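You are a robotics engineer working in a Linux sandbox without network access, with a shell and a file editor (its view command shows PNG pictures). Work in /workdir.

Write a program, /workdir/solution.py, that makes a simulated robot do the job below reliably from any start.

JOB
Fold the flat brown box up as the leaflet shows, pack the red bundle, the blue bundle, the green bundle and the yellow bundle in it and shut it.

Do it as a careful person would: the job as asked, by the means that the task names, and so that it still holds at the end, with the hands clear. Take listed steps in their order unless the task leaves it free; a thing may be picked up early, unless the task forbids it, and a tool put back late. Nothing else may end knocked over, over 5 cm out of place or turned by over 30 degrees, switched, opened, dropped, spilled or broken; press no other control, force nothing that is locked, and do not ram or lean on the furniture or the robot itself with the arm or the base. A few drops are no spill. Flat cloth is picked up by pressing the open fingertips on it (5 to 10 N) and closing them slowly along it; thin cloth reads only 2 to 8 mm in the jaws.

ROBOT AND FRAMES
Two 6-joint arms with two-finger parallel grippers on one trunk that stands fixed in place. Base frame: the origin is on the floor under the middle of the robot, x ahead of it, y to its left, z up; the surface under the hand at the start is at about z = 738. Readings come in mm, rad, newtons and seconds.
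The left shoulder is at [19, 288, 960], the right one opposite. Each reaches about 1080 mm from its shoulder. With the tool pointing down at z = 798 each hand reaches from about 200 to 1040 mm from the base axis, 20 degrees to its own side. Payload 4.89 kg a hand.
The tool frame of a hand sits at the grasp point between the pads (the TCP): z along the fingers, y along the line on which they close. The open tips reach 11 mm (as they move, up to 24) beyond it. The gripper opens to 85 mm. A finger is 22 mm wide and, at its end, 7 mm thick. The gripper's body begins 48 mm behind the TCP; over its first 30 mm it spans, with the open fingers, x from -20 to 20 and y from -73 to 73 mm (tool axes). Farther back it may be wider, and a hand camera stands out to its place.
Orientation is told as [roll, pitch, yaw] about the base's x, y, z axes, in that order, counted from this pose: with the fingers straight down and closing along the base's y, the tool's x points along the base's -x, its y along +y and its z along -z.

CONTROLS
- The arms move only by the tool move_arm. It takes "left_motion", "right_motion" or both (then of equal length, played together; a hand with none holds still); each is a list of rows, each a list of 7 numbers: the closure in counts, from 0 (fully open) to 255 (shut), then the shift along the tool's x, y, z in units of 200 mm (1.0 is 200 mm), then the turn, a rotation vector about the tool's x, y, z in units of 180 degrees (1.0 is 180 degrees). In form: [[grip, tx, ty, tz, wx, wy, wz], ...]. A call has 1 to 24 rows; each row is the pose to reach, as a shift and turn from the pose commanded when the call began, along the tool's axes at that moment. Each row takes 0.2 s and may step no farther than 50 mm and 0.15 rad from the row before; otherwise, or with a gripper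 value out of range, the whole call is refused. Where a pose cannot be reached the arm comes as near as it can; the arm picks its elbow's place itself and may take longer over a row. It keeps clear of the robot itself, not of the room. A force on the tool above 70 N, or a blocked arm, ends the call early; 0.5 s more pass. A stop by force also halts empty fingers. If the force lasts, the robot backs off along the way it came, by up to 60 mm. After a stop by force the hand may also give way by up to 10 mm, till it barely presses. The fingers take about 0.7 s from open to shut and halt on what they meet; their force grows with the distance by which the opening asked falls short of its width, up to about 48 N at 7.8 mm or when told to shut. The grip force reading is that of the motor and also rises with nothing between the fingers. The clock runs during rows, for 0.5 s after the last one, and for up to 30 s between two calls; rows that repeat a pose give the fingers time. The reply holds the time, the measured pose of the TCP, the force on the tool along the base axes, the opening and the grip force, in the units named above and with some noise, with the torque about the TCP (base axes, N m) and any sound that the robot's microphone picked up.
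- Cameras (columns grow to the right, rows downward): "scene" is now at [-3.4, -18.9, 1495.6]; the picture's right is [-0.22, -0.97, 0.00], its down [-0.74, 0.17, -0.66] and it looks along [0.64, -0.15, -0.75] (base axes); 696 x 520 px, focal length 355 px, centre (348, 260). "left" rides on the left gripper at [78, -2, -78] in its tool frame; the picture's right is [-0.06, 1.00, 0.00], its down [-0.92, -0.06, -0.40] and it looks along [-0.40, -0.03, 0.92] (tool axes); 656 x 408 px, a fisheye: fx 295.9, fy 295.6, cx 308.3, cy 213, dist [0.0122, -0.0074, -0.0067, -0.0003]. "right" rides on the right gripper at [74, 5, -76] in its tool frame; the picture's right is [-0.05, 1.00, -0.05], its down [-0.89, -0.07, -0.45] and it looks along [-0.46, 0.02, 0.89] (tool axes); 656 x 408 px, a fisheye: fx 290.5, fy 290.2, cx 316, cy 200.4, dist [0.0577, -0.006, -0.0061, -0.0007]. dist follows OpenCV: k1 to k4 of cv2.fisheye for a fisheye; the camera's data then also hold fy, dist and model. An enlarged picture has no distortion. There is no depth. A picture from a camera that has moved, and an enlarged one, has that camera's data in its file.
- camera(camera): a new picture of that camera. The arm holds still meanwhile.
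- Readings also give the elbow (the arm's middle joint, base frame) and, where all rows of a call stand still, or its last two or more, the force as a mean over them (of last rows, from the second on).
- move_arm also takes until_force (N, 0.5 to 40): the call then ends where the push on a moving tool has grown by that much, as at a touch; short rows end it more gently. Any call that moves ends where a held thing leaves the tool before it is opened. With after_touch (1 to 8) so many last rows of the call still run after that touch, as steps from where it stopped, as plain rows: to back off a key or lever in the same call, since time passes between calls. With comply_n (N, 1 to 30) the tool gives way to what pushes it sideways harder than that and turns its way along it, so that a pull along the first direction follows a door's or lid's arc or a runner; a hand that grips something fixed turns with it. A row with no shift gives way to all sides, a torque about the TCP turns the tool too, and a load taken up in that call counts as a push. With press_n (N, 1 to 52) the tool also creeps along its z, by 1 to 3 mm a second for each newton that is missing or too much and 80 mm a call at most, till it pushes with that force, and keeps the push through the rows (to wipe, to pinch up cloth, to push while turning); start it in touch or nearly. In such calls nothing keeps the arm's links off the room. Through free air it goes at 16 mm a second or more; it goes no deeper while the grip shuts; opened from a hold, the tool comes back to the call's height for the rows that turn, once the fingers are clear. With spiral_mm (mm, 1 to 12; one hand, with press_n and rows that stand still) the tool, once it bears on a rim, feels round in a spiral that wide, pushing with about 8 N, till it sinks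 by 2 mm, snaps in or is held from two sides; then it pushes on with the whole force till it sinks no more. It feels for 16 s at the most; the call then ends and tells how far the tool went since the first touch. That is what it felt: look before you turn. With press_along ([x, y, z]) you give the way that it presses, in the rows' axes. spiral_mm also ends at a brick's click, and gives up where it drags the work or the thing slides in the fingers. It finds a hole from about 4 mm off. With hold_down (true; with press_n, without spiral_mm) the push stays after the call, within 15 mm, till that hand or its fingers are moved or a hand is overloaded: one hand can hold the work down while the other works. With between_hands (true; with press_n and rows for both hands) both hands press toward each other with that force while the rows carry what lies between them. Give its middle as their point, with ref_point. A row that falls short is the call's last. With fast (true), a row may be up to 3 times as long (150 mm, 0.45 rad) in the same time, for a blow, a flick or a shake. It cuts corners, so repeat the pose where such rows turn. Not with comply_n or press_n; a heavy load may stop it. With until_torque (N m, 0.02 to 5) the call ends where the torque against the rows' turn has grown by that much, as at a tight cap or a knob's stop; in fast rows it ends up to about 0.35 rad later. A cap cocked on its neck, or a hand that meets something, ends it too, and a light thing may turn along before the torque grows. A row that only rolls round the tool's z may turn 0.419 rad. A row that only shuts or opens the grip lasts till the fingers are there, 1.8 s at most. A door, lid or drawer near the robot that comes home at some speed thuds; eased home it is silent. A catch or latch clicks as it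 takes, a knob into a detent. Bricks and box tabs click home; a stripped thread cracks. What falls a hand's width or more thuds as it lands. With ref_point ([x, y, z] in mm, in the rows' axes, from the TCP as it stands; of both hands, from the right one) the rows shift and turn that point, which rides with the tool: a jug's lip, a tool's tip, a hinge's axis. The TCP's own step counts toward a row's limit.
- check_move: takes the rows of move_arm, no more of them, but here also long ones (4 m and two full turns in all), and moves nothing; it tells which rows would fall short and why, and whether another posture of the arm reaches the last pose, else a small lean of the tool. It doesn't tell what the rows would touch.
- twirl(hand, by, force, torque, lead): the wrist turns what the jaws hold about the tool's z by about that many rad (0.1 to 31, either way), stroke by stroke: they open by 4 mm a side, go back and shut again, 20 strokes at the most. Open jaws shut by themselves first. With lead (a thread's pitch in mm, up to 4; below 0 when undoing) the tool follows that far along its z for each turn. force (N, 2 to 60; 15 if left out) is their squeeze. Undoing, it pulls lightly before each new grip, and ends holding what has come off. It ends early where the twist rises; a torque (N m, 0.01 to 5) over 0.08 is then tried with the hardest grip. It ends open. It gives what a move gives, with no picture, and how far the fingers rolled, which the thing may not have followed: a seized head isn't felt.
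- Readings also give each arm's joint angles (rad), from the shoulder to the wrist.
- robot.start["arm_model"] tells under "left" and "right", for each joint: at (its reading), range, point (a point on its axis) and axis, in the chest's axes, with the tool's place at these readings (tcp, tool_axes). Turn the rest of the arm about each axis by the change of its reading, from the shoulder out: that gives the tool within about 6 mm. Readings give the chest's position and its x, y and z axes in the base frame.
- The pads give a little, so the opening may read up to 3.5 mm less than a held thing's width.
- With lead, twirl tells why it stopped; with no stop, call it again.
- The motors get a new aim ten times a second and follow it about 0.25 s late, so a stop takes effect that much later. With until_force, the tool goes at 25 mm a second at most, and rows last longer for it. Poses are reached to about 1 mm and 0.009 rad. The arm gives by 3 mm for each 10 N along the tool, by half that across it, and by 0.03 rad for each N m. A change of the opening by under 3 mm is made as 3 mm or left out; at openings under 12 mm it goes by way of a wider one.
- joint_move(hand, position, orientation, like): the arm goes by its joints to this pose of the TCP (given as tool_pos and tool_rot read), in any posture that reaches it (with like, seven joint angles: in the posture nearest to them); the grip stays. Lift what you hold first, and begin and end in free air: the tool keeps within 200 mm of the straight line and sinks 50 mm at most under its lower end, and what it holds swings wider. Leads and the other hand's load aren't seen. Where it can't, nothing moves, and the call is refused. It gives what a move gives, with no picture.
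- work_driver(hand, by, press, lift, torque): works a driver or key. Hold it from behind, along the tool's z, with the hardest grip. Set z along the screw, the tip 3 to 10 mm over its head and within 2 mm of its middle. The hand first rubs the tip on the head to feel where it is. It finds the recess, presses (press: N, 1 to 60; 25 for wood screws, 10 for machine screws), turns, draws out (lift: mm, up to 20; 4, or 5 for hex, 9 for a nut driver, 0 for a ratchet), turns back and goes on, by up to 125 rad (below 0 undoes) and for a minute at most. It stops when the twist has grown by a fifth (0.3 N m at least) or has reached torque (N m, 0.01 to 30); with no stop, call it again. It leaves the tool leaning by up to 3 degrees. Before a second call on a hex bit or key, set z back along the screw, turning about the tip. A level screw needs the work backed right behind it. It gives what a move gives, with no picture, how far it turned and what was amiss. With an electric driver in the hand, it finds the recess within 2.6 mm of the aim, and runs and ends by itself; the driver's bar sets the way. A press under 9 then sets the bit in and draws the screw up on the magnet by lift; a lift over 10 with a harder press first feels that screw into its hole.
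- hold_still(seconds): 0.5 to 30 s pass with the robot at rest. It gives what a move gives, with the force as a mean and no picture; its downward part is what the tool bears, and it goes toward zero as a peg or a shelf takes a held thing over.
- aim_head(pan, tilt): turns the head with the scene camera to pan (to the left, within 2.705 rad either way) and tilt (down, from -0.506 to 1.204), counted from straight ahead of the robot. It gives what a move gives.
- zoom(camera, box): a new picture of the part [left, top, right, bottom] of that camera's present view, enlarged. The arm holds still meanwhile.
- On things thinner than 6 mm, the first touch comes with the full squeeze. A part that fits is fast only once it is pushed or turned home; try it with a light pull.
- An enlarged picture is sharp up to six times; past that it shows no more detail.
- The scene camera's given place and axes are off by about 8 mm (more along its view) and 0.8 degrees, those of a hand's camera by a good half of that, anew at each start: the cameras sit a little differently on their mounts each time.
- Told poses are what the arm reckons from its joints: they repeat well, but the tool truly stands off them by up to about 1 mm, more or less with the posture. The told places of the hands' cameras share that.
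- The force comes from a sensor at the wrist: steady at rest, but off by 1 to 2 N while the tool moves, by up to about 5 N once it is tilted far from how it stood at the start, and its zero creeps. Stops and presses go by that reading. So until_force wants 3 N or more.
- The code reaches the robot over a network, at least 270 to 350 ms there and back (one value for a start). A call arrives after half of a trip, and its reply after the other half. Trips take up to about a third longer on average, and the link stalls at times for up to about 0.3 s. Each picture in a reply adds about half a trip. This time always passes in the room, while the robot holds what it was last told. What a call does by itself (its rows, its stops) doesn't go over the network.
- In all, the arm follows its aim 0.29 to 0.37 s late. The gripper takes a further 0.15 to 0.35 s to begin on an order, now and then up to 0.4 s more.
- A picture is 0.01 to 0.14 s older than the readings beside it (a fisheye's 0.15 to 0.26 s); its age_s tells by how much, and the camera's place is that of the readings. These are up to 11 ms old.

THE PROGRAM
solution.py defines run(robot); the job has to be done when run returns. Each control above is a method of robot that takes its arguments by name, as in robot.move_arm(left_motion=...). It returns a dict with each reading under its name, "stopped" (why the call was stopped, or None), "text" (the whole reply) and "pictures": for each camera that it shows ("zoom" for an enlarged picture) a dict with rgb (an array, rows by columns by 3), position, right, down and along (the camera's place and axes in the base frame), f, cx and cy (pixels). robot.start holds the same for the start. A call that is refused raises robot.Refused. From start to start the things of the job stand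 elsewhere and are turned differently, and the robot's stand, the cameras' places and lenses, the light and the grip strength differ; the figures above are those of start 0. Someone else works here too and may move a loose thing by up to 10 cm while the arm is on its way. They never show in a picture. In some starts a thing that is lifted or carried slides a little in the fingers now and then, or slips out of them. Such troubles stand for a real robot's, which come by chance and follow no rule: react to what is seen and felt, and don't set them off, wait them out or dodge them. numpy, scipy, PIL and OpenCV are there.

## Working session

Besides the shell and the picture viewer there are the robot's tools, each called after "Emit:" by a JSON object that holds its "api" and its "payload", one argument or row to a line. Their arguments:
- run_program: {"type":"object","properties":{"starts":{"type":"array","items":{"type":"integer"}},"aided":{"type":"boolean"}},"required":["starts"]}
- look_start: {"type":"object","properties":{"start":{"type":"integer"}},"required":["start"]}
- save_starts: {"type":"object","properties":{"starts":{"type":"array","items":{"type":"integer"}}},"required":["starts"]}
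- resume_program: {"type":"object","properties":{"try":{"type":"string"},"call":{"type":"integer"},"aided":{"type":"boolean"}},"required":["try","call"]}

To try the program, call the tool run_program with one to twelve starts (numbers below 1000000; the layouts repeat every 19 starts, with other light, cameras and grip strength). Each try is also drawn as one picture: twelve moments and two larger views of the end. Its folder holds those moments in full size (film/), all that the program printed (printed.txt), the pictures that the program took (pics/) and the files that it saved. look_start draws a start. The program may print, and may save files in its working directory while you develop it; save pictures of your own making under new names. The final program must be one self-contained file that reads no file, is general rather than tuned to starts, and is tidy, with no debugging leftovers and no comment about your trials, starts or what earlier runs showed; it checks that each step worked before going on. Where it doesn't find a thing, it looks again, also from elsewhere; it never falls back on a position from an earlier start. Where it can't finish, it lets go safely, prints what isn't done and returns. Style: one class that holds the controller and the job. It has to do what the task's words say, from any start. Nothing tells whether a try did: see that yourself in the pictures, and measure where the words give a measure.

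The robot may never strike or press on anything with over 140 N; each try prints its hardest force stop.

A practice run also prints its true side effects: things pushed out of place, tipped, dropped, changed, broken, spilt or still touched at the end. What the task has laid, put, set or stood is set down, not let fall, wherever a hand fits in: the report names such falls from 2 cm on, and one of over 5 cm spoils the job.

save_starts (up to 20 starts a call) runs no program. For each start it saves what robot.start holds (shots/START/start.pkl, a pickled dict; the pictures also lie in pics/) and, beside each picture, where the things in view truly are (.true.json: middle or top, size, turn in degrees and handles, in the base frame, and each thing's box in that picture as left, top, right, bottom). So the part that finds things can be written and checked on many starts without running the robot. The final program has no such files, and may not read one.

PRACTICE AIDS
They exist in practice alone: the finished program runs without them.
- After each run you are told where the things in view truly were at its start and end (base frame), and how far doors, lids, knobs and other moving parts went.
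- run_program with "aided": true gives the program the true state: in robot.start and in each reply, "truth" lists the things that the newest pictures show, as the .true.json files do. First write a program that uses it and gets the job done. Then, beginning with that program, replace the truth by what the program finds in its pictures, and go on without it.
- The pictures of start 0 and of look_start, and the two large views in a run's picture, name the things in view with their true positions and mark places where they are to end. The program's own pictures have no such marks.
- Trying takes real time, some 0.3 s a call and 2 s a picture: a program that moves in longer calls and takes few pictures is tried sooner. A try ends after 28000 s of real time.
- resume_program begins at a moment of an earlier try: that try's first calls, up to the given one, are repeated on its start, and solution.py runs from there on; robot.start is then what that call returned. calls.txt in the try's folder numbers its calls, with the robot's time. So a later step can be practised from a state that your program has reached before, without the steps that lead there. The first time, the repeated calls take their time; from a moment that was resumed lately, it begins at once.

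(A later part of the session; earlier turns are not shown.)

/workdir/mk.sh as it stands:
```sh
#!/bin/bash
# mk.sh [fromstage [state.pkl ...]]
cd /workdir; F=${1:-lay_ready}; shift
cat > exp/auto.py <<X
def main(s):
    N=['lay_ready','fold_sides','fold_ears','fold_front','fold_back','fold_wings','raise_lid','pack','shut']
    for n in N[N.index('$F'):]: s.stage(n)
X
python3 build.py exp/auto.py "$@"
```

View /workdir/tmp/m.png

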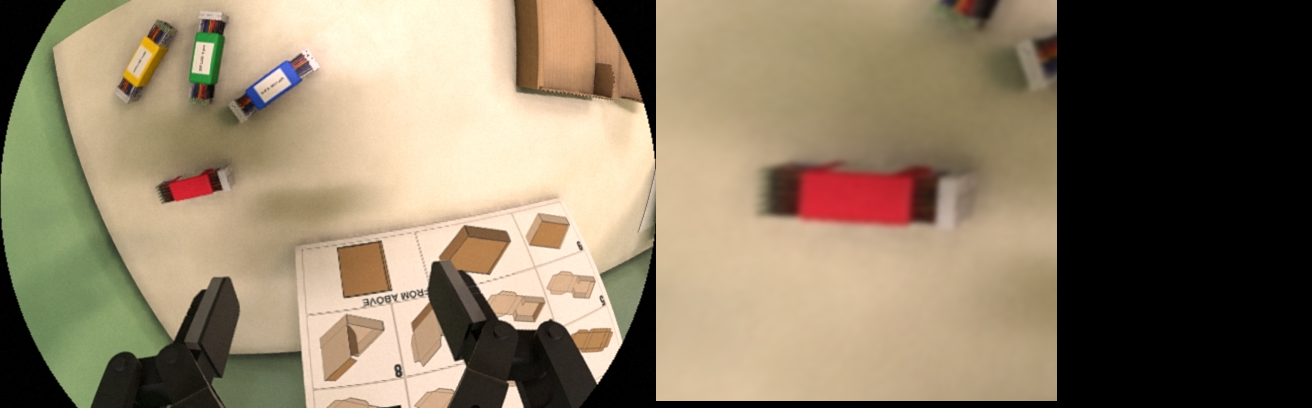

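```bash
cd /workdir && ./mk.sh && wc -l src/*.py && cat src/a_head.py src/b_control.py
```

```text
   72 src/a_head.py
  135 src/b_control.py
  200 src/c_vision.py
   84 src/d_job.py
  249 src/e_fold.py
  130 src/f_pack.py
   38 src/g_run.py
  908 total
"""Folds a flat mailer box, packs four bundles in it and shuts it.

Places are given in the box frame: the origin is on the table under the middle of the box's floor,
x points away from the robot, y toward the lid and z up. Lengths are in mm, angles in degrees.
"""
import re
from functools import partial

import cv2
import numpy as np
from scipy.optimize import least_squares
from scipy.spatial.transform import Rotation

X, Y, Z = np.eye(3)
FINGERS_DOWN = np.diag([-1.0, 1.0, -1.0])
HANDS = ("left", "right")
# Each sleeve's hue and that hue's spread.
HUES = {"red": (355, 17), "blue": (228, 22), "green": (138, 35), "yellow": (55, 17)}
# The x at which each bundle is lowered into the box, and the x to which it is then slid.
PLACES = {"red": (55, 63), "blue": (11, 19), "green": (-32, -14), "yellow": (-62, -61)}
JAW_SPAN, PAD = 85.3, 6.5
STIFFNESS = 2.2

CARD = 3.0
HALF_WIDTH, HALF_DEPTH, WALL = 96.5, 81.5, 43.2
WALL_TOP, INNER_WALL = 6.9, 41.0
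LID, HALF_LID, LIP = 152.8, 92.0, 35.0
FRONT = -78.0
BUNDLE = 26.0
FLAP_BEND = 102
FROM_EDGE = 104.0
EASY_REACH = 865.0

# Edges of the half with x > 0, each with the card on its left.
EDGES = {
    "front": [[(0, -172.5), (33, -172.5)], [(38, -175.5), (68, -175.5)],
              [(73, -172.5), (91, -172.5), (93.2, -138)]],
    "sides": [[(101, -134), (127.5, -134), (137.5, -114), (137.5, -81)], [(139.7, -76), (139.7, 76)],
              [(137.5, 81), (137.5, 108.3), (127.5, 128.6), (106, 128.6)]],
    "slots": [[(35, -77.4), (35, -72.3), (71, -72.3), (71, -77.4), (35, -77.4)]],
    "wings": [[(106, 137.5), (116, 149), (127, 170.5), (127, 258), (95, 270)]],
    "flap": [[(87, 279), (75, 312.7), (0, 312.7)]],
    "back": [[(96.5, 86), (96.5, 122)]],
    "lid": [[(93.5, 135), (93.5, 275)]],
    "tray": [[(0, -83), (96, -83)], [(98, -78), (98, 78)]],
}
OUTLINE = ("front", "sides", "wings", "flap")
FLAT = (*OUTLINE, "slots")


def vec(*values):
    return np.array(values, float)


def turn(axis, degrees):
    return Rotation.from_rotvec(np.radians(degrees) * axis).as_matrix()


def cos(degrees):
    return np.cos(np.radians(degrees))


def sin(degrees):
    return np.sin(np.radians(degrees))


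class BoxPacker:
    """The controller and the job."""

    class Failed(Exception):
        """A step did not work."""

    def __init__(self, robot):
        self.robot = robot
        self.reading = dict(robot.start)
        self.goal = {hand: (*self.pose(hand), self.closure(self.width(hand))) for hand in HANDS}
        self.mounts = {camera: np.zeros(6) for camera in (*HANDS, "scene")}
        self.centre, self.yaw, self.axes = vec(600, 0, 738), 0.0, np.eye(3)
        self.corner, self.table_yaw = None, None
        self.bundles = {}
        self.clicks = 0

    # ------------------------------------------------------------------ arms

    def call(self, control, **arguments):
        reply = getattr(self.robot, control)(**arguments)
        self.reading.update(reply)
        self.clicks += sum(line.count("click") for line in reply["text"].splitlines() if "heard" in line)
        return reply

    def wait(self, seconds):
        self.call("hold_still", seconds=seconds)

    def pose(self, hand):
        angles = self.reading[hand + "_tool_rot"]
        return vec(*self.reading[hand + "_tool_pos"]), Rotation.from_euler("xyz", angles).as_matrix() @ FINGERS_DOWN

    def width(self, hand):
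        return self.reading[hand + "_gripper_width"]

    def force(self, hand):
        return vec(*self.reading[hand + "_force"]) @ self.axes

    def tips(self, hand):
        place, axes = self.pose(hand)
        return self.local(place + axes[:, 2] * self.finger_reach(self.width(hand)))

    @staticmethod
    def closure(width):
        return float(np.clip(255 * (1 - width / JAW_SPAN), 0, 255))

    @staticmethod
    def finger_reach(width):
        """How far the tips stand beyond the TCP; they swing on links as they open."""
        return np.sqrt(57.15 ** 2 - (width / 2 - 6.2) ** 2) - 32.81

    def aim(self, point, yaw, width=0, lean=0, roll=0, offset=(0, 0, 0), squeeze=0):
        """The pose that puts the place at this offset from the tips' middle on a point of the box frame.

        At yaw 0 the fingers close along y. Lean tips the hand toward -y, roll toward +x.
        """
        tilt = turn(X, lean) @ turn(Y, roll)
        axes = self.axes @ tilt @ turn(Z, yaw) @ FINGERS_DOWN
        place = self.world(point - tilt @ offset) - axes[:, 2] * self.finger_reach(width)
        return place, axes, self.closure(width - squeeze)

    def path(self, hand, poses, step):
        """The way through these poses, cut into steps that a row may take."""
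        steps = [self.goal[hand]]
        for place, axes, grip in poses:
            start, start_axes, _ = steps[-1]
            spin = Rotation.from_matrix(start_axes.T @ axes).as_rotvec(degrees=True)
            count = int(np.ceil(max(np.linalg.norm(place - start) / step, np.linalg.norm(spin) / 8, 1)))
            steps += [(start + (place - start) * k / count, start_axes @ turn(spin, k / count), grip)
                      for k in range(1, count + 1)]
        return steps[1:]

    def rows(self, hand, steps):
        start, start_axes, _ = self.goal[hand]
        return [[grip, *((place - start) @ start_axes / 200).tolist(),
                 *(Rotation.from_matrix(start_axes.T @ axes).as_rotvec() / np.pi).tolist()]
                for place, axes, grip in steps]

    def move(self, poses, step=40, **options):
        """Moves one hand or both through their poses. Returns whether a touch that was asked for ended it."""
        paths = {hand: self.path(hand, poses[hand], step) for hand in poses}
        length = max(map(len, paths.values()))
        done = slips = 0
        while done < length:
            parts = {hand: (path + path[-1:] * length)[done:min(done + 24, length)] for hand, path in paths.items()}
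            motions = {hand + "_motion": self.rows(hand, part) for hand, part in parts.items()}
            stopped = self.call("move_arm", **motions, **options)["stopped"]
            for hand, part in parts.items():
                self.goal[hand] = part[-1]
                if stopped or "press_n" in options:
                    self.take_pose(hand)
            if not stopped:
                done += 24
            elif "left the tool" in stopped and slips < 12:
                slips += 1
                done += max(0, int(re.search(r"\d+", stopped).group()) - 2)
            elif "as much as was asked" in stopped:
                return True
            else:
                raise self.Failed(stopped)
        return False

    def go(self, hand, poses, step=40, **options):
        return self.move({hand: poses}, step, **options)

    def take_pose(self, hand):
        self.goal[hand] = (*self.pose(hand), self.goal[hand][2])

    def travel(self, **poses):
        """A move that ends in free air, where the reading tells the pose that is commanded."""
        self.move({hand: way + way[-1:] for hand, way in poses.items()})
        for hand, way in poses.items():
            self.take_pose(hand)
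            if np.linalg.norm(self.goal[hand][0] - way[-1][0]) > 30:
                raise self.Failed(f"the {hand} hand cannot get to its place")

    def shifted(self, hand, shift, width=None):
        place, axes, grip = self.goal[hand]
        return place + self.axes @ shift, axes, grip if width is None else self.closure(width)

    def lift(self, hand, height=90):
        self.travel(**{hand: [self.shifted(hand, height * Z)]})

    def hold(self, hand, y, force=52, above=6):
        """Pins the card to the table, with the hand leaning away from the other one."""
        side = 1 if hand == "left" else -1
        spot = [self.aim((0, y, z), 90 * side, 40, -40 * side) for z in (110, 9 + above, 0)]
        self.travel(**{hand: spot[:1]})
        self.go(hand, spot[1:2], 20)
        if not self.go(hand, spot[2:], 3, until_force=4):
            raise self.Failed("the card is not under the hand")
        down = -Z @ self.goal[hand][1]
        self.go(hand, [self.goal[hand]] * 6, press_n=force, hold_down=True, press_along=down.tolist())

    def park(self):
        """Takes both hands up, out of the head's view of the table."""
        ways = {}
        for hand, y in (("left", 330), ("right", -290)):
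            place, axes, grip = self.goal[hand]
            ways[hand] = [(vec(*place[:2], max(place[2], 1050)), axes, grip), (vec(490, y, 1150), FINGERS_DOWN, 0.0)]
        self.travel(**ways)
```

```bash
cd /workdir && cat src/c_vision.py
```

```text
    # ------------------------------------------------------------------ pictures

    def picture(self, camera):
        shot = self.call("camera", camera=camera)["pictures"][camera]
        return self.prepare(shot, camera)

    def close_up(self, wide, points):
        """An enlarged picture from the head that takes these points in."""
        pixels = np.clip(self.project(wide, points), 0, wide["warmth"].shape[::-1])
        box = [int(value) for value in (*pixels.min(axis=0), *pixels.max(axis=0))]
        return self.prepare(self.call("zoom", camera="scene", box=box)["pictures"]["zoom"], "scene")

    @staticmethod
    def prepare(shot, camera):
        """Adds the picture's warmth, log(red / blue): it tells card from table in any shade."""
        smooth = cv2.GaussianBlur(np.asarray(shot["rgb"], np.float32), (0, 0), 0.8) + 6
        return dict(shot, camera=camera, smooth=smooth, warmth=np.log(smooth[..., 0] / smooth[..., 2]),
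                    axes=np.array([shot["right"], shot["down"], shot["along"]], float).T)

    def eye(self, shot, mount=None):
        """Place and axes of the camera, with its mounting error taken out."""
        mount = self.mounts[shot["camera"]] if mount is None else mount
        axes = shot["axes"]
        return vec(*shot["position"]) + axes @ mount[:3], axes @ turn(mount[3:], 1)

    def project(self, shot, points, mount=None):
        place, axes = self.eye(shot, mount)
        rays = (points - place) @ axes
        if shot.get("model") == "fisheye":
            radius = np.hypot(rays[..., 0], rays[..., 1]) + 1e-9
            angle = np.minimum(np.arctan2(radius, rays[..., 2]), 1.45)
            scale = angle * np.polyval([*shot["dist"][::-1], 1], angle ** 2) / radius
        else:
            scale = 1 / np.maximum(rays[..., 2], 1)
        focal = vec(shot["f"], shot.get("fy", shot["f"]))
        return rays[..., :2] * scale[..., None] * focal + (shot["cx"], shot["cy"])

    @staticmethod
    def sample(image, pixels):
        """The image at these pixels; NaN outside it."""
        pixels = pixels.astype(np.float32)
        return cv2.remap(image, pixels[..., 0], pixels[..., 1], cv2.INTER_LINEAR, borderValue=(np.nan,) * 3)

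    @staticmethod
    def grid(middle, half_x, half_y, pitch):
        xs, ys = (pitch * np.arange(-(half // pitch), half // pitch + 1) for half in (half_x, half_y))
        return middle + xs[:, None, None] * X + ys[None, :, None] * Y

    # ------------------------------------------------------------------ finding the box

    def rim(self, shot, parts, pitch):
        """Points along the named edges as the camera sees them against the table, and their normals."""
        points, normals = [], []
        for part in parts:
            height = WALL + CARD / 2 if part == "tray" else CARD
            for line in EDGES[part]:
                corners = [vec(x, y, height) for x, y in line]
                for start, end in zip(corners, corners[1:]):
                    length = np.linalg.norm(end - start)
                    count = round(length / pitch)
                    points += [start + (end - start) * (k + 0.5) / count for k in range(count)]
                    normals += [np.cross(end - start, Z) / length] * count
        points, normals = (np.vstack([half, half * vec(-1, 1, 1)]) for half in (points, normals))
        points[:, 2] *= np.sum((points - self.local(self.eye(shot)[0])) * normals, axis=1) > 0
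        return points, normals

    def search_box(self, shot, parts, reach, swing, pitch):
        """Tries the outline at places and yaws round the present guess; returns the share that fits."""
        points, normals = self.rim(shot, parts, 20)
        centres = self.grid(self.centre, *reach, pitch).reshape(-1, 1, 3)
        best = (-1,)
        for yaw in self.yaw + np.arange(-swing, swing + 1, 3):
            inside, outside = (
                self.sample(shot["warmth"], self.project(shot, centres + (points + k * normals) @ turn(Z, yaw).T))
                for k in (-pitch, pitch))
            step = np.nan_to_num(inside - outside)
            fit = np.mean(np.clip(step / 0.15, 0, 1) * (step < 0.9), axis=1)
            best = max(best, (fit.max(), yaw, fit.argmax()))
        self.place_box(centres[best[2], 0], best[1])
        return best[0]

    def find_edges(self, shot, parts, reach):
        """Looks for the card's rim within reach of where it is expected."""
        points, normals = self.rim(shot, parts, 4)
        pixels = self.project(shot, self.world(points))
        along = self.project(shot, self.world(points + np.cross(Z, normals))) - pixels
        across = along[:, ::-1] * (1, -1) / np.linalg.norm(along, axis=1)[:, None]
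        scale = np.sum((self.project(shot, self.world(points + normals)) - pixels) * across, axis=1)
        across *= np.sign(scale)[:, None]
        offsets = np.arange(-40, 40.1, 0.5)
        lines = pixels[:, None] + offsets[None, :, None] * across[:, None]
        warmth = self.sample(shot["warmth"], lines)
        light = self.sample(shot["smooth"], lines)[..., 1]
        step = np.nan_to_num(np.roll(warmth, 3, axis=1) - np.roll(warmth, -3, axis=1))
        darkest = np.maximum(0.6 * np.roll(light, 6, axis=1), 0.33 * np.percentile(shot["smooth"][..., 1], 80))
        on_table = np.roll(light, -6, axis=1) > darkest
        near = np.abs(offsets) <= np.clip(reach * np.abs(scale), 2, 36)[:, None]
        peak = np.clip((step * (on_table & near & (step < 0.9))).argmax(axis=1), 1, len(offsets) - 2)
        before, top, after = (step[np.arange(len(points)), peak + k] for k in (-1, 0, 1))
        good = (top > 0.1) & (top >= before) & (top > after) & (peak > 1)
        shift = offsets[peak] + 0.25 * (after - before) / np.maximum(2 * top - before - after, 1e-6)
        return points[good], (pixels + shift[:, None] * across)[good], across[good]

    def fit_box(self, shots, parts, reaches=(7, 4, 2), calibrate=()):
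        """Fits the box's place, and the mounts of the named cameras, to the edges in the pictures.

        Returns for each picture how many edge points agree.
        """
        guess = vec(*self.centre[:2], self.yaw)

        def misses(values):
            mounts = dict(zip(calibrate, values[3:].reshape(-1, 6)))
            centre, axes = vec(*values[:2], self.centre[2]), turn(Z, values[2])
            return [np.sum((self.project(shot, centre + points @ axes.T, mounts.get(shot["camera"])) - pixels)
                           * across, axis=1) for shot, (points, pixels, across) in zip(shots, seen)]

        def cost(values):
            doubts = values[3:].reshape(-1, 6) / (4, 4, 7, 0.4, 0.4, 0.4)
            return np.concatenate([(values[:3] - guess) / (5, 5, 1), doubts.ravel(), *misses(values)])

        values = np.concatenate([guess, *(self.mounts[camera] for camera in calibrate)])
        for reach in reaches:
            seen = [self.find_edges(shot, parts, reach) for shot in shots]
            values = least_squares(cost, values, loss="cauchy", f_scale=reach / 2, x_scale="jac").x
            self.place_box(vec(*values[:2], self.centre[2]), values[2])
            self.mounts.update(zip(calibrate, values[3:].reshape(-1, 6)))
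        return [int(np.sum(np.abs(miss) < 2)) for miss in misses(values)]

    def track(self, parts, hands=HANDS):
        """Follows the small shifts of the box while it is worked on."""
        return sum(self.fit_box([self.picture(hand) for hand in hands], parts))

    def place_box(self, centre, yaw):
        self.centre, self.yaw, self.axes = centre, yaw, turn(Z, yaw)

    def world(self, points):
        return self.centre + np.asarray(points, float) @ self.axes.T

    def local(self, points):
        return (points - self.centre) @ self.axes

    # ------------------------------------------------------------------ finding the table and the bundles

    def table_colour(self, shot):
        """The colour of the bright, pale part of what lies round the box."""
        colours = self.sample(shot["smooth"], self.project(shot, self.world(self.grid(-200 * Y, 220, 420, 10))))
        colours = colours[np.isfinite(colours[..., 0])]
        blue = colours[:, 2]
        return np.median(colours[blue >= np.percentile(blue, 70)], axis=0)

    def find_table(self, shot):
        """The corner of the table's near edge and right end, and the table's yaw."""
        ratio = shot["smooth"] / self.table_colour(shot)
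        tint = np.log(ratio.max(axis=2) / ratio.min(axis=2))
        likeness = np.minimum(ratio[..., 1], 1) * np.exp(-(tint / 0.3) ** 2)
        cells = self.grid(vec(0, 0, 0), 400, 1000, 4)
        best = (-1,)
        for yaw in np.arange(-30, 30.1, 0.5):
            top = self.sample(likeness, self.project(shot, self.centre + cells @ turn(Z, yaw).T))
            rise = np.nansum(top[4:100] - top[:96], axis=1)
            row = int(rise.argmax()) + 2
            strip = top[row + 5:row + 120]
            column = int(np.nansum(strip[:, 4:180] - strip[:, :176], axis=0).argmax()) + 2
            best = max(best, (rise.max(), yaw, row, column))
        return self.centre + turn(Z, best[1]) @ cells[best[2:]], best[1]

    @staticmethod
    def match_sleeve(chroma, pitch):
        """The best fit of a coloured frame round a pale label: its strength, its cell and its heading."""
        def inside(half_length, half_width):
            return np.clip(np.minimum(half_length - abs(along), half_width - abs(across)) / pitch + 0.5, 0, 1)

        best = (0, (0, 0), 0)
        rows, columns = np.mgrid[-26:27, -26:27] * pitch
        for heading in range(0, 180, 3):
            along, across = rows * cos(heading) + columns * sin(heading), columns * cos(heading) - rows * sin(heading)
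            areas = ((1, inside(27, 13.5) - inside(18, 10.5)), (-0.7, inside(16, 8)), (-0.5, inside(33, 19) - inside(28, 14.5)))
            pattern = sum(weight * area / area.sum() for weight, area in areas)
            halves = (pattern * np.clip(1 + end * along, 0, 2) for end in (-1, 1))
            fit = np.minimum(*(cv2.filter2D(chroma, -1, half, borderType=cv2.BORDER_CONSTANT) for half in halves))
            best = max(best, (fit.max(), np.unravel_index(fit.argmax(), fit.shape), heading))
        return best

    def find_bundles(self, shot):
        """Middle and heading of each bundle that the picture shows on the table or in the box."""
        pitch = 1.5
        cells = self.corner + self.grid(vec(295, 480, BUNDLE), 290, 475, pitch) @ turn(Z, self.table_yaw).T
        top = self.sample(shot["smooth"], self.project(shot, cells)) / self.table_colour(shot)
        hue, saturation, value = cv2.split(cv2.cvtColor(np.nan_to_num(top), cv2.COLOR_RGB2HSV))
        value /= np.clip(cv2.blur(cv2.dilate(value, np.ones((15, 15))), (9, 9)), 0.4, 1)
        found = {}
        for colour, (middle, spread) in HUES.items():
            chroma = saturation * value * (np.abs((hue - middle + 180) % 360 - 180) < spread) * (saturation > 0.3)
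            column, row, columns, rows = cv2.boundingRect(np.uint8(chroma > 0.2))
            area = np.s_[row:row + rows + 1, column:column + columns + 1]
            strength, cell, heading = self.match_sleeve(np.minimum(chroma[area], 0.5), pitch)
            if strength > 0.15:
                found[colour] = vec(*cells[area][cell][:2], self.centre[2]), heading + self.table_yaw
        return found
```

```bash
cd /workdir && cat src/d_job.py src/e_fold.py
```

```text
    # ------------------------------------------------------------------ laying the flat box ready

    def survey(self):
        """Finds the flat box, the table and the bundles with the head's camera."""
        self.park()
        for pan in (-0.1, -0.4, 0.25):
            self.call("aim_head", pan=pan, tilt=0.9)
            wide = self.picture("scene")
            self.place_box(vec(580, 0, self.centre[2]), 0.0)
            if self.search_box(wide, OUTLINE, (260, 450), 90, 8) > 0.45:
                self.fit_box([wide], OUTLINE, (12, 6, 3))
                self.corner, self.table_yaw = self.find_table(wide)
                self.survey_bundles(wide)
                return
        raise self.Failed("the flat box is not to be seen")

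    def survey_bundles(self, wide):
        area = self.grid(vec(300, 400, 0), 330, 430, 10).reshape(-1, 3)
        self.bundles = self.find_bundles(self.close_up(wide, self.corner + area @ turn(Z, self.table_yaw).T))

    def work_place(self):
        """A place along the table's near edge, clear of the leaflet and the bundles and in the left arm's reach."""
        axes = turn(Z, self.table_yaw)
        along = max((self.centre - self.corner) @ axes[:, 1], 560)
        for middle, heading in self.bundles.values():
            for end in (-55, 55):
                x, y, _ = (middle + end * turn(Z, heading)[:, 0] - self.corner) @ axes
                if x < FROM_EDGE + 200:
                    along = max(along, y + (245 if x < FROM_EDGE + 115 else 185))
        shoulder = self.robot.start["arm_model"]["left"]["point"][0]
        while along < 725 and np.linalg.norm((self.corner + axes @ (FROM_EDGE + 150, along, 0) - shoulder)[:2]) > EASY_REACH:
            along += 5
        return self.corner + axes @ (FROM_EDGE, along, 0)

    def slide(self, centre, yaw):
        """Slides the flat box there, caged between the shut fingertips in two opposite notches of its outline."""
        def cage(gap, height):
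            return {"left": self.aim((-121.7 - 1.5 * gap, 135.6 + 0.7 * gap, height), 0),
                    "right": self.aim((105 + gap, -141 - gap, height), 0)}

        def both(*cages):
            return {hand: [poses[hand] for poses in cages] for hand in HANDS}

        self.travel(**both(cage(6, 110), cage(6, 14)))
        self.move(both(cage(6, -2), cage(6, -2), cage(0.5, -2)), 5)
        way = []
        count = 2 + int((np.linalg.norm(centre - self.centre) + 3 * abs(yaw - self.yaw)) / 7)
        for place, heading in zip(np.linspace(self.centre, centre, count), np.linspace(self.yaw, yaw, count)):
            self.place_box(place, heading)
            way.append(cage(0.5, -2))
        self.move(both(*way))
        self.travel(**both(cage(3, 0), cage(3, 0), cage(3, 100)))

    def calibrate(self):
        """Looks at the flat box from several sides to learn where it lies and how the hand cameras sit."""
        def views(hand, *spots):
            for spot in spots:
                self.travel(**{hand: [self.aim(*spot)]})
                yield self.picture(hand)

        self.mounts.update({hand: np.zeros(6) for hand in HANDS})
        corner, skew, expected = self.local(self.corner), self.table_yaw - self.yaw, self.centre
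        self.go("left", [self.aim((0, 170, 280), 0)])
        shots = list(views("left", ((0, 170, 170), -90), ((0, 190, 130), 0), ((0, 0, 130), 0)))
        self.go("left", [self.aim((0, 0, 28), 0)], 20)
        self.go("left", [self.aim((0, 0, -20), 0)], 3, until_force=4)
        self.centre = self.centre + (self.tips("left")[2] - CARD) * Z
        self.travel(left=[self.aim((0, 0, 100), 0), self.aim((0, 330, 220), -90)])
        self.go("right", [self.aim((0, -130, 280), 0)])
        shots += views("right", ((0, -130, 130), 0), ((0, 90, 130), 0), ((0, -20, 100), -90, 40, 40))
        self.search_box(shots[0], OUTLINE, (40, 40), 3, 5)
        agreed = self.fit_box(shots, FLAT, (12, 6, 3, 2), HANDS)
        self.corner, self.table_yaw = self.world(corner), self.yaw + skew
        return min(agreed) > 60 and np.linalg.norm(self.local(expected)[:2]) < 35

    def lay_ready(self):
        """Brings the flat box to the table's edge, with its near side hanging over."""
        for _ in range(4):
            self.survey()
            if self.calibrate():
                self.slide(self.work_place(), self.table_yaw)
                if self.look_at_lid(0, OUTLINE) > 90:
                    return
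        raise self.Failed("the flat box does not come to lie where it can be folded")
    # ------------------------------------------------------------------ folding

    def at_edge(self, hinge, out, length, angle, radius, rise=0):
        """Puts the outer finger's tip, slightly hooked, at this radius on the underside of a panel."""
        width = length + 13
        point = hinge + out * (radius * cos(angle) + CARD / 2 * sin(angle))
        point[2] = radius * sin(angle) + CARD / 2 * (1 - cos(angle)) + rise
        hook = np.interp(angle, (55, 90), (7, 4))
        return self.aim(point, -90 * abs(out[0]), width, -hook * out[1], hook * out[0], out * width / 2)

    def pry(self, hand, hinge, out, length, push, top):
        """Breaks a crease: a pad presses on the panel's edge and carries it up. Returns whether it came along."""
        def at(angle, depth, rise=0):
            sink = 2 if out[0] < 0 else 0.22 * max(depth, 0) * out[0]
            return self.at_edge(hinge, out, length, angle, length - depth, rise - sink)

        self.travel(**{hand: [at(0, -7, 70), at(0, -7, 70), at(0, -7, 9)]})
        idle = self.force(hand)
        self.go(hand, [at(0, -7, -1)] * 2 + [at(0, -2, -1)], 5)
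        depth = 0
        for most in (15, 3, 3):
            lack = push - (self.force(hand) - idle) @ out
            if lack > 2:
                depth += min(lack / STIFFNESS + 0.5, most)
                self.go(hand, [at(0, depth, -1)] * 3, 4)
        self.go(hand, [at(a, depth * min(1, 1.3 - a / 90)) for a in (*range(0, 24, 3), *np.linspace(24, top, 5))], 9)
        self.wait(2)
        lifted = (self.force(hand) - idle) @ out > 3
        self.go(hand, [at(top, 0), at(top - 15, -10), at(top - 22, -16)], 7)
        return lifted

    def look_at_lid(self, x, parts):
        self.travel(left=[self.shifted("left", max(85 - self.tips("left")[2], 0) * Z), self.aim((x, 215, 125), -90)])
        return self.track(parts, ["left"])

    def fold_over(self, hinge, out, length, top):
        """Bends a lifted panel past upright with the left hand, so that it springs back to upright."""
        at = partial(self.at_edge, hinge, out, length)
        self.go("left", [at(0, length + 7, 85)] * 3)
        idle = self.force("left")
        self.go("left", [at(0, length + 7, 2.5)], 20)
        way = [at(0, length - 5, 2.5), at(30, length - 3, -length / 4)]
        way += [at(a, length - 1, -length / 4) for a in (45, 60, 75)]
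        way += [at(a, length - 8) for a in (*range(90, top, 15), top, top)]
        self.go("left", way, 8)
        self.wait(7)
        bent = np.linalg.norm(self.force("left") - idle) > 2
        way = [at(a, length - 8) for a in range(top - 20, 90, -20)]
        self.go("left", way + [at(75, length - 3, -6), at(65, length, -8)], 14)
        return bent

    def fold_up(self, hinge, length, top, view, parts):
        """Folds a side wall or a wing, following the box by the edges of these parts."""
        out = np.sign(hinge[0]) * X
        for push in (23, 25, 19, 28) if out[0] > 0 else (17, 21, 25):
            self.look_at_lid(view, parts)
            if self.pry("left", hinge, out, length, push, 55):
                self.look_at_lid(view, parts)
                if self.fold_over(hinge + 37 * Y, out, length, top):
                    return
        raise self.Failed("a panel does not fold up")

    def fold_sides(self):
        self.hold("right", -5)
        for side in (1, -1):
            self.fold_up(vec(HALF_WIDTH * side, -2, 0), WALL, 159, 50 * side, ("wings", "flap"))

    def fold_ear(self, hand, side, end):
        """Sweeps an ear inward with shut fingers, then bends it on with the fingers astride its side wall."""
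        def at(x, y, z=22, width=42):
            return self.aim((side * (x + width / 2), end * y, z), -90, width)

        sweep = [at(x, y, 20, 0) for x, y in ((140, 116), (128, 115), (100, 116), (80, 110), (68, 98), (66, 88), (70, 97))]
        straddle = [at(73, 88), at(73, 66), at(73, 60, width=28), at(76, 48, width=24), at(76, 48, width=24)]
        for _ in range(3):
            self.travel(**{hand: [at(100, 115, 80, 0), at(150, 130, 70, 0), at(150, 130, 20, 0)]})
            self.go(hand, sweep + [at(73, 97)] * 3, 10)
            jammed = self.go(hand, straddle, 5, until_force=10)
            way_out = [at(73, 110), at(73, 110, 70)] if jammed else [at(68, 60, 24), at(65, 75, 35), at(65, 80, 70)]
            self.go(hand, way_out + [at(60, 110, 80)], 12)
            if not jammed:
                return
            self.track(("wings", "flap") if end > 0 else ("front", "slots"), [hand])
        raise self.Failed("an ear does not fold in")

    def set_upright(self, side):
        def at(x, z):
            return self.aim((side * (x - 21), -50, z), -90, 42)

        self.go("right", [at(116, 62), at(116, 30), at(100, 30), at(94, 30), at(94, 30), at(110, 30), at(110, 70)], 15)
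        self.go("right", [self.aim((80 * side, -110, 80), -90, 42)])

    def fold_ears(self):
        self.look_at_lid(-50, ("wings", "flap"))
        for side in (-1, 1):
            self.fold_ear("left", side, 1)
        self.lift("right")
        self.travel(left=[self.aim((40, 130, 130), -90, 40), self.aim((20, 130, 130), 0, 40),
                          self.aim((0, 100, 130), 90, 40, -40)],
                    right=[self.aim((0, -170, 120), -90)])
        self.hold("left", 25)
        self.track(("front", "slots"))
        for side in (-1, 1):
            self.fold_ear("right", side, -1)
            self.set_upright(side)

    @staticmethod
    def on_inner(angle, bend, radius, kink=24, face=CARD / 2):
        """A point on the inner wall, with the front wall at this angle and the two creases above it bent so far."""
        links = ((WALL, 0), (WALL_TOP, bend - kink), (radius - WALL_TOP, bend), (face, bend - 90))
        return vec(0, -HALF_DEPTH, CARD / 2) + sum(size * vec(0, -cos(angle + a), sin(angle + a)) for size, a in links)

    def outer_finger(self, point, lean, width=34):
        return self.aim(point, 0, width, lean, offset=-width / 2 * Y)

    def raise_front(self):
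        """Pries the inner wall off the table and lifts it till the front wall stands upright."""
        self.travel(right=[self.aim((80, -130, 80), -90), self.aim((0, -180, 80), 0)])
        for push in (19, 23, 16, 27):
            self.track(("front", "slots"), ["left"])
            if self.pry("right", -(HALF_DEPTH + WALL) * Y, -Y, WALL_TOP + INNER_WALL, push, 52):
                break
        else:
            raise self.Failed("the inner wall does not come off the table")
        self.travel(right=[self.outer_finger((0, -192, 40), 15), self.outer_finger((0, -186, 20), 30)])
        self.track(("slots",), ["left"])
        way = [(0, -182, 8), (0, -175, 5), (0, -168, 5.5)]
        way += [self.on_inner(angle, bend, 38) for angle, bend in ((0, 35), (8, 42), (20, 46), (50, 51), (70, 53), (88, 55))]
        self.go("right", [self.outer_finger(point, 30) for point in way], 6)
        self.wait(4)
        self.go("right", [self.outer_finger(point, 30) for point in ((0, -85, 85), (0, -110, 95), (0, -135, 105))], 15)

    def crease_wall_top(self):
        """Pinches the inner wall together with the wall's top strip and bends both over."""
        def at(angle, bend, width=0, radius=4, push=0):
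            point = self.on_inner(angle, bend, radius, 0, 0) - push * vec(0, -cos(angle), sin(angle))
            return self.aim(point, 0, width, 90 - angle - bend)

        self.go("right", [at(55, 17, 44, 70)] + [at(55, 17, 44)] * 2 + [at(55, 17)] * 4, 15)
        if self.width("right") < 1.5:
            raise self.Failed("the front wall has not come up")
        self.go("right", [at(55 - 0.45 * more, 17 + more, push=2) for more in range(0, 85, 7)])
        self.wait(5)
        self.go("right", [at(22, 80), at(30, 62)] + [at(30, 62, 30, 16)] * 4 + [at(30, 62, 30, 65)], 15)

    def roll_inner_wall(self):
        """Rolls the inner wall over the ears, pinches it against them and presses its tabs into the slots."""
        def inner_finger(point, lean):
            return self.aim(point, 0, 34, lean, offset=(17 + PAD) * Y)

        def astride(height, width):
            return self.outer_finger((0, -84, height), 0, width)

        def on_wall(height, width=0):
            return self.aim((0, FRONT, height), 0, width)

        go = partial(self.go, "right")
        go([inner_finger((0, -140, 90), 30), inner_finger((0, -140, 58), 45)], 15)
        go([inner_finger(self.on_inner(angle, bend, radius, 5), lean)
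            for angle, bend, radius, lean in ((30, 58, 32, 45), (60, 62, 32, 45), (75, 68, 33, 45), (85, 70, 36, 37))], 8)
        go([inner_finger((0, -45, 51), 20), self.outer_finger((0, -85, 31), 5)], 5)
        go([astride(26, 30)] + [astride(26, 19)] * 4, 3)
        go([astride(26, 29)] * 3)
        for height in (9, 8, 10, 9):
            go([astride(height, 29)] * 3, 3)
            go([astride(height + 1, 22)] * 3)
            go([astride(height + 2.5, 16)] * 3)
            go([on_wall(height + 4)] * 4)
            if self.width("right") < 11:
                break
        go([on_wall(9)] * 2, 3)
        go([on_wall(9, 16)] * 4)
        go([on_wall(14, 30)] * 2 + [on_wall(70, 30)], 25)
        self.travel(right=[on_wall(70)] * 3 + [on_wall(54)])
        go([on_wall(37)] * 2, 3)
        if self.clicks < 2:
            go([on_wall(31)] * 2, 3)
        go([on_wall(85)])

    def fold_front(self):
        self.raise_front()
        self.crease_wall_top()
        for _ in range(3):
            self.roll_inner_wall()
            if self.clicks >= 2:
                return
        raise self.Failed("the inner wall's tabs do not click into their slots")

    def fold_back(self):
        """Creases the back wall and the lid's flap. The right hand tips the box so that the left can take the flap."""
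        front_foot, back_foot = vec(0, -HALF_DEPTH - CARD / 2, 0), vec(0, HALF_DEPTH, CARD / 2)

        def tipped(point, tilt):
            return front_foot + turn(X, tilt) @ (point - front_foot)

        def at_wall(tilt, width=0, height=22):
            return self.aim(tipped(vec(-45, FRONT, height), tilt), 0, width, tilt)

        def at_flap(tilt, back, slope, width=0, radius=11):
            """The slope is the flap's against the table. The lid's crease gives way along with the back wall's."""
            crease = back_foot + turn(X, back) @ (WALL * Y) + turn(X, 1.44 * back) @ (LID * Y)
            return self.aim(tipped(crease, tilt) + turn(X, slope) @ vec(45, radius, 0), 0, width, slope - 90)

        def check_hold():
            if self.width("left") < 1.5 or self.width("right") < 6:
                raise self.Failed("the flap and the front wall are not in the hands")

        self.lift("left")
        self.travel(left=[self.aim((0, 200, 200), 90, 40, -40), at_flap(30, 0, 30, 60, 90)], right=[at_wall(0, 30, 70)])
        self.go("right", [at_wall(0, 30)] * 2 + [at_wall(0)] * 4, 15)
        self.go("right", [at_wall(tilt) for tilt in range(3, 31, 3)])
        self.go("left", [at_flap(30, 0, 30, 60, 13)] * 2 + [at_flap(30, 0, 30)] * 5, 15)
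        check_hold()
        angles = [(max(30 - 0.7 * back, 0), back) for back in np.linspace(0, 86, 24)]
        self.move({"left": [at_flap(tilt, back, min(tilt + 1.44 * back, 95)) for tilt, back in angles],
                   "right": [at_wall(tilt) for tilt, back in angles]})
        self.go("left", [at_flap(0, back, FLAP_BEND - back / 12) for back in np.linspace(86, 0, 24)])
        self.wait(7)
        check_hold()
        self.go("left", [at_flap(0, 5, 68)] + [at_flap(0, 5, 68, 30, 14)] * 4 + [at_flap(0, 5, 68, 30, 80)], 15)
        self.go("right", [at_wall(0, 40)] * 4 + [at_wall(0, 40, 130)], 20)

    def fold_wings(self):
        self.travel(left=[self.aim((60, 300, 150), 0), self.aim((120, 280, 130), -90)],
                    right=[self.aim((0, -60, 140), -90, 40), self.aim((0, 0, 140), -90, 40, 40)])
        self.hold("right", 168, above=40)
        for side in (-1, 1):
            self.fold_up(vec(HALF_LID * side, 183, 0), LIP, 170, 50, ("wings", "back"))
        self.lift("left", 60)

    def raise_lid(self):
        """Lifts the lid by a wing and bends the back wall upright, so that it stays half raised."""
        foot = vec(0, HALF_DEPTH, CARD / 2)

        def at(angle, width, above=0):
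            point = foot + turn(X, angle) @ (vec(1.5 - HALF_LID, 225, 16 + above) - foot)
            return self.aim(point, 90, width, angle - 50, 3)

        self.travel(left=[self.aim((40, 290, 130), -90, 30), self.aim((0, 300, 140), 0, 30),
                          self.aim((-40, 300, 130), 90, 30, -25), at(0, 30, 60), at(0, 30)])
        self.go("left", [at(0, 0)] * 4)
        self.lift("right", 120)
        self.hold("right", 15, 25, above=30)
        self.go("left", [at(angle, 0) for angle in range(6, 91, 6)])
        self.wait(4)
        self.go("left", [at(angle, 0) for angle in range(84, 53, -6)] + [at(54, 30)] * 4 + [at(54, 30, 50)])
        self.travel(left=[self.aim((-60, 170, 260), 90, 30), self.aim((0, 300, 260), 90, 40, -40)])
        self.lift("right", 120)
```

```bash
cd /workdir && cat src/f_pack.py src/g_run.py; cat build.py mk.sh lg.sh sum.py
```

```text
    # ------------------------------------------------------------------ packing

    def over_bundle(self, colour, height, width=44):
        """The right hand's pose over a bundle. Near the table's end it leans, to keep the arm off the wall."""
        middle, heading = self.bundles[colour]
        yaw = (heading - self.yaw + 110) % 180 - 110
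        lean = -np.clip((175 - (middle - self.corner) @ turn(Z, self.table_yaw)[:, 1]) / 5.5, 0, 24)
        height += max(0, abs(sin(lean)) * (27 * abs(cos(yaw)) + 11 * abs(sin(yaw))) - 4)
        return self.aim(self.local(middle) + height * Z, yaw, width, lean)

    def sight_bundle(self, colour):
        """Looks with the right hand. Returns how far the bundle lies from where it was thought to be."""
        found = self.find_bundles(self.picture("right"))
        if colour not in found:
            return None
        (old, old_heading), (new, new_heading) = self.bundles.get(colour, found[colour]), found[colour]
        self.bundles[colour] = found[colour]
        return np.linalg.norm(new - old) + 40 * abs(sin(new_heading - old_heading))

    def seek_bundle(self, colour):
        for x, y in ((60, -220), (30, -20), (170, -330), (0, -340), (150, -120)):
            self.travel(right=[self.shifted("right", 60 * Z), self.aim((x, y, 230), 0, JAW_SPAN)])
            if self.sight_bundle(colour) is not None:
                return
        raise self.Failed(f"the {colour} bundle is not to be seen")

    def pick(self, colour):
        """Returns whether the bundle is in the hand."""
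        if colour not in self.bundles:
            self.seek_bundle(colour)
        for height in (120, 60, 60, 60):
            self.travel(right=[self.over_bundle(colour, height)])
            miss = self.sight_bundle(colour)
            if miss is None:
                self.seek_bundle(colour)
                return False
            if height < 100 and miss < 6:
                break
        self.go("right", [self.over_bundle(colour, 50)])
        self.go("right", [self.over_bundle(colour, 6)] * 2, 10, until_force=6)
        self.go("right", [self.shifted("right", 2.5 * Z, 19)] * 4)
        self.lift("right", 36)
        if self.has_bundle():
            return True
        self.travel(right=[self.shifted("right", 80 * Z, 44)])
        return False

    def has_bundle(self):
        return self.width("right") > 21

    def put(self, x, final_x):
        """Carries the bundle low over the table, lifts it over the front wall and sets it down in the box."""
        axes = self.axes.T @ self.goal["right"][1]
        lean = np.degrees(np.arcsin(axes[2, 0]))

        def at(*point):
            return self.aim(point, -90, 27, lean, squeeze=8)

        start = self.tips("right")
        edge = (x, -165) if start[1] < -165 else start[:2]
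        self.travel(right=[at(*edge, start[2]), at(*edge, 75), at(x, -120, 75)])
        self.find_tray()
        self.go("right", [at(x, 4, 75), at(x, 4, 66)])
        if self.has_bundle():
            self.go("right", [at(x, 4, 5)] * 2, 10, until_force=7)
            self.go("right", [self.shifted("right", vec(final_x - x, 0, 1))] * 2, 6)
        self.go("right", [self.shifted("right", 0 * Z, self.width("right") + 7)] * 4)
        self.travel(right=[self.shifted("right", 60 * Z), self.aim((0, 0, 110), -90, JAW_SPAN)])

    def find_tray(self):
        shot = self.picture("right")
        self.fit_box([shot], ("tray",), (14, 7, 3))
        return shot

    def is_packed(self, colour):
        found = self.find_bundles(self.find_tray())
        if colour not in found:
            return False
        middle, heading = self.bundles[colour] = found[colour]
        x, y, _ = self.local(middle)
        return abs(x - PLACES[colour][1]) < 8 and -14 < y < 24 and abs(cos(heading - self.yaw)) < 0.25

    def pack(self):
        self.travel(right=[self.aim((0, 0, 110), -90, JAW_SPAN)])
        self.find_tray()
        for colour, place in PLACES.items():
            for _ in range(6):
                if self.pick(colour):
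                    del self.bundles[colour]
                    self.put(*place)
                    if self.is_packed(colour):
                        break
            else:
                raise self.Failed(f"the {colour} bundle is not in the box")

    # ------------------------------------------------------------------ shutting

    def shut_lid(self):
        """The left hand swings the lid down while the right, planted on the front wall, shoehorns the flap in."""
        def on_lid(back, lid, radius=100, gap=13):
            hinge = vec(0, HALF_DEPTH, CARD / 2) + turn(X, back) @ (WALL * Y)
            return self.aim(hinge + turn(X, back + lid) @ vec(0, radius, -gap), 90, 40, -55, offset=11 * Z)

        def horn(lean, height=37, y=-79):
            return self.aim((0, y, height), 0, 0, lean, offset=-PAD * Y)

        self.travel(right=[self.aim((0, -80, 120), 0), horn(58, 90), horn(58, 54)], left=[on_lid(33, 0, 200)])
        self.go("right", [horn(58)] * 2, 3)
        self.travel(left=[on_lid(33, 0, 122)])
        self.go("left", [on_lid(back, 0, 140 - back * 4 / 9) for back in range(40, 91, 10)]
                + [on_lid(90, lid) for lid in range(12, 63, 10)], 25)
        self.go("right", [horn(lean) for lean in range(52, 15, -4)])
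        self.move({"left": [on_lid(90, lid) for lid in (64, 66, 68)], "right": [horn(16), horn(17), horn(19)]})
        self.move({"left": [on_lid(90, lid) for lid in (70, 72, 74)], "right": [horn(22), horn(25), horn(28)]})
        self.move({"left": [on_lid(90, lid) for lid in (76, 78, 80)], "right": [horn(31), horn(35), horn(40)]})
        self.go("right", [horn(58)])
        self.go("left", [on_lid(90, 88)] + [on_lid(90, 90, gap=8)] * 2, 4)
        self.wait(10)
        self.travel(right=[horn(58, 56), horn(50, 110, -130)], left=[on_lid(90, 90, gap=70)])

    def is_shut(self):
        """Looks along the lid from behind: nothing may stand up above the front wall."""
        self.travel(left=[self.aim((0, 130, 110), 90, JAW_SPAN, -60), self.aim((0, 130, 60), 90, JAW_SPAN, -62)],
                    right=[self.aim((0, -200, 200), 0)])
        self.wait(8)
        shot = self.picture("left")
        lid, above = (np.median(self.sample(shot["warmth"], self.project(shot, self.world(self.grid(spot, 60, 2, 2)))))
                      for spot in (vec(0, -20, 46), vec(0, -71, 57)))
        return lid - above > 0.15

    def shut(self):
        for _ in range(2):
            self.shut_lid()
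            if self.is_shut():
                return
        raise self.Failed("the lid does not stay shut")

    # ------------------------------------------------------------------ the job

    def let_go(self):
        """Opens the hands where they are and takes them up."""
        for hand in HANDS:
            self.take_pose(hand)
            width = min(self.width(hand) + 12, JAW_SPAN)
            rise = max(180 - self.tips(hand)[2], 0)
            try:
                self.go(hand, [self.shifted(hand, 0 * Z, width)] * 4 + [self.shifted(hand, rise * Z, width)], 15)
            except (self.Failed, self.robot.Refused) as trouble:
                print(f"The {hand} hand is not clear: {trouble}")

    def run(self):
        steps = [("laying the box ready", self.lay_ready), ("the side walls", self.fold_sides),
                 ("the ears", self.fold_ears), ("the front wall", self.fold_front),
                 ("the back wall and the flap", self.fold_back), ("the wings", self.fold_wings),
                 ("raising the lid", self.raise_lid), ("packing", self.pack), ("shutting the lid", self.shut)]
        for number, (_, step) in enumerate(steps):
            try:
                step()
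            except (self.Failed, self.robot.Refused) as trouble:
                self.let_go()
                print(f"Stopped: {trouble}. Not done: {', '.join(name for name, _ in steps[number:])}.")
                return
        print("The box is folded, packed and shut.")


def run(robot):
    BoxPacker(robot).run()
"""build.py exp/NAME.py [state.pkl ...] -> dev solution.py ; build.py final -> final solution.py"""
import sys,glob
src=''.join(open(f).read() for f in sorted(glob.glob('/workdir/src/*.py'))).rstrip()+'\n'
if sys.argv[1]!='final':
    src+=open('/workdir/dev.py').read()+'STATES='+repr([open(f,'rb').read().hex() for f in sys.argv[2:]])+'\n'+open(sys.argv[1]).read()
compile(src,'solution.py','exec'); open('/workdir/solution.py','w').write(src)
#!/bin/bash
# mk.sh [fromstage [state.pkl ...]]
cd /workdir; F=${1:-lay_ready}; shift
cat > exp/auto.py <<X
def main(s):
    N=['lay_ready','fold_sides','fold_ears','fold_front','fold_back','fold_wings','raise_lid','pack','shut']
    for n in N[N.index('$F'):]: s.stage(n)
X
python3 build.py exp/auto.py "$@"
#!/bin/bash
# lg.sh run start from to
cd /workdir; sed -n "/^== $3/,/^== $4/p" runs/$1_start$2/log.txt | sed 's/-0\([,)]\)/0\1/g; s/ *$//; s/>>stopped in row [0-9]* (.* hand): the held thing left.*/LEFT/' | awk '{b=""; for(i=1;i<=NF;i++) if($i~/^box\(/){split($i,a,/[(,)]/); if($1~/^[0-9]/ && (a[2]-x)^2+(a[3]-y)^2<1.3 && (a[5]-w)^2<0.3 && $i!~/t/) $i=""; else {x=a[2];y=a[3];w=a[5]}}; $1=$1; print}' | cut -c1-${5:-200}
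import sys,glob,re
for d in sorted(glob.glob(f'/workdir/runs/{sys.argv[1]}_start*'),key=lambda d:int(d.split('start')[1])):
    L=open(d+'/log.txt').read().split('\n'); o=[]; F=0; st=None; n0=0
    for l in L:
        m=re.match(r'== (\w+) call (\d+)|(END) call (\d+)',l)
        if m:
            n=int(m[2] or m[4])
            if st: o.append(f'{st[-4:]}{n-n0}/{F}')
            st=m[1]; n0=n; F=0
        for f in re.findall(r'F\(([^)]*)\)',l): F=max(F,round(sum(float(x)**2 for x in f.split(','))**.5))
    e=[l for l in L if 'Failed:' in l or 'Error' in l or 'Refused' in l or l.startswith('  ->')]
    x=[l.split()[0]+':'+l.split('>>')[1][:60] for l in L if '>>' in l and 'held thing left' not in l and 'heard: click' not in l]
    print(d.split('start')[1],' '.join(o),*[a[-70:].strip() for a in e],*x[:3])
```

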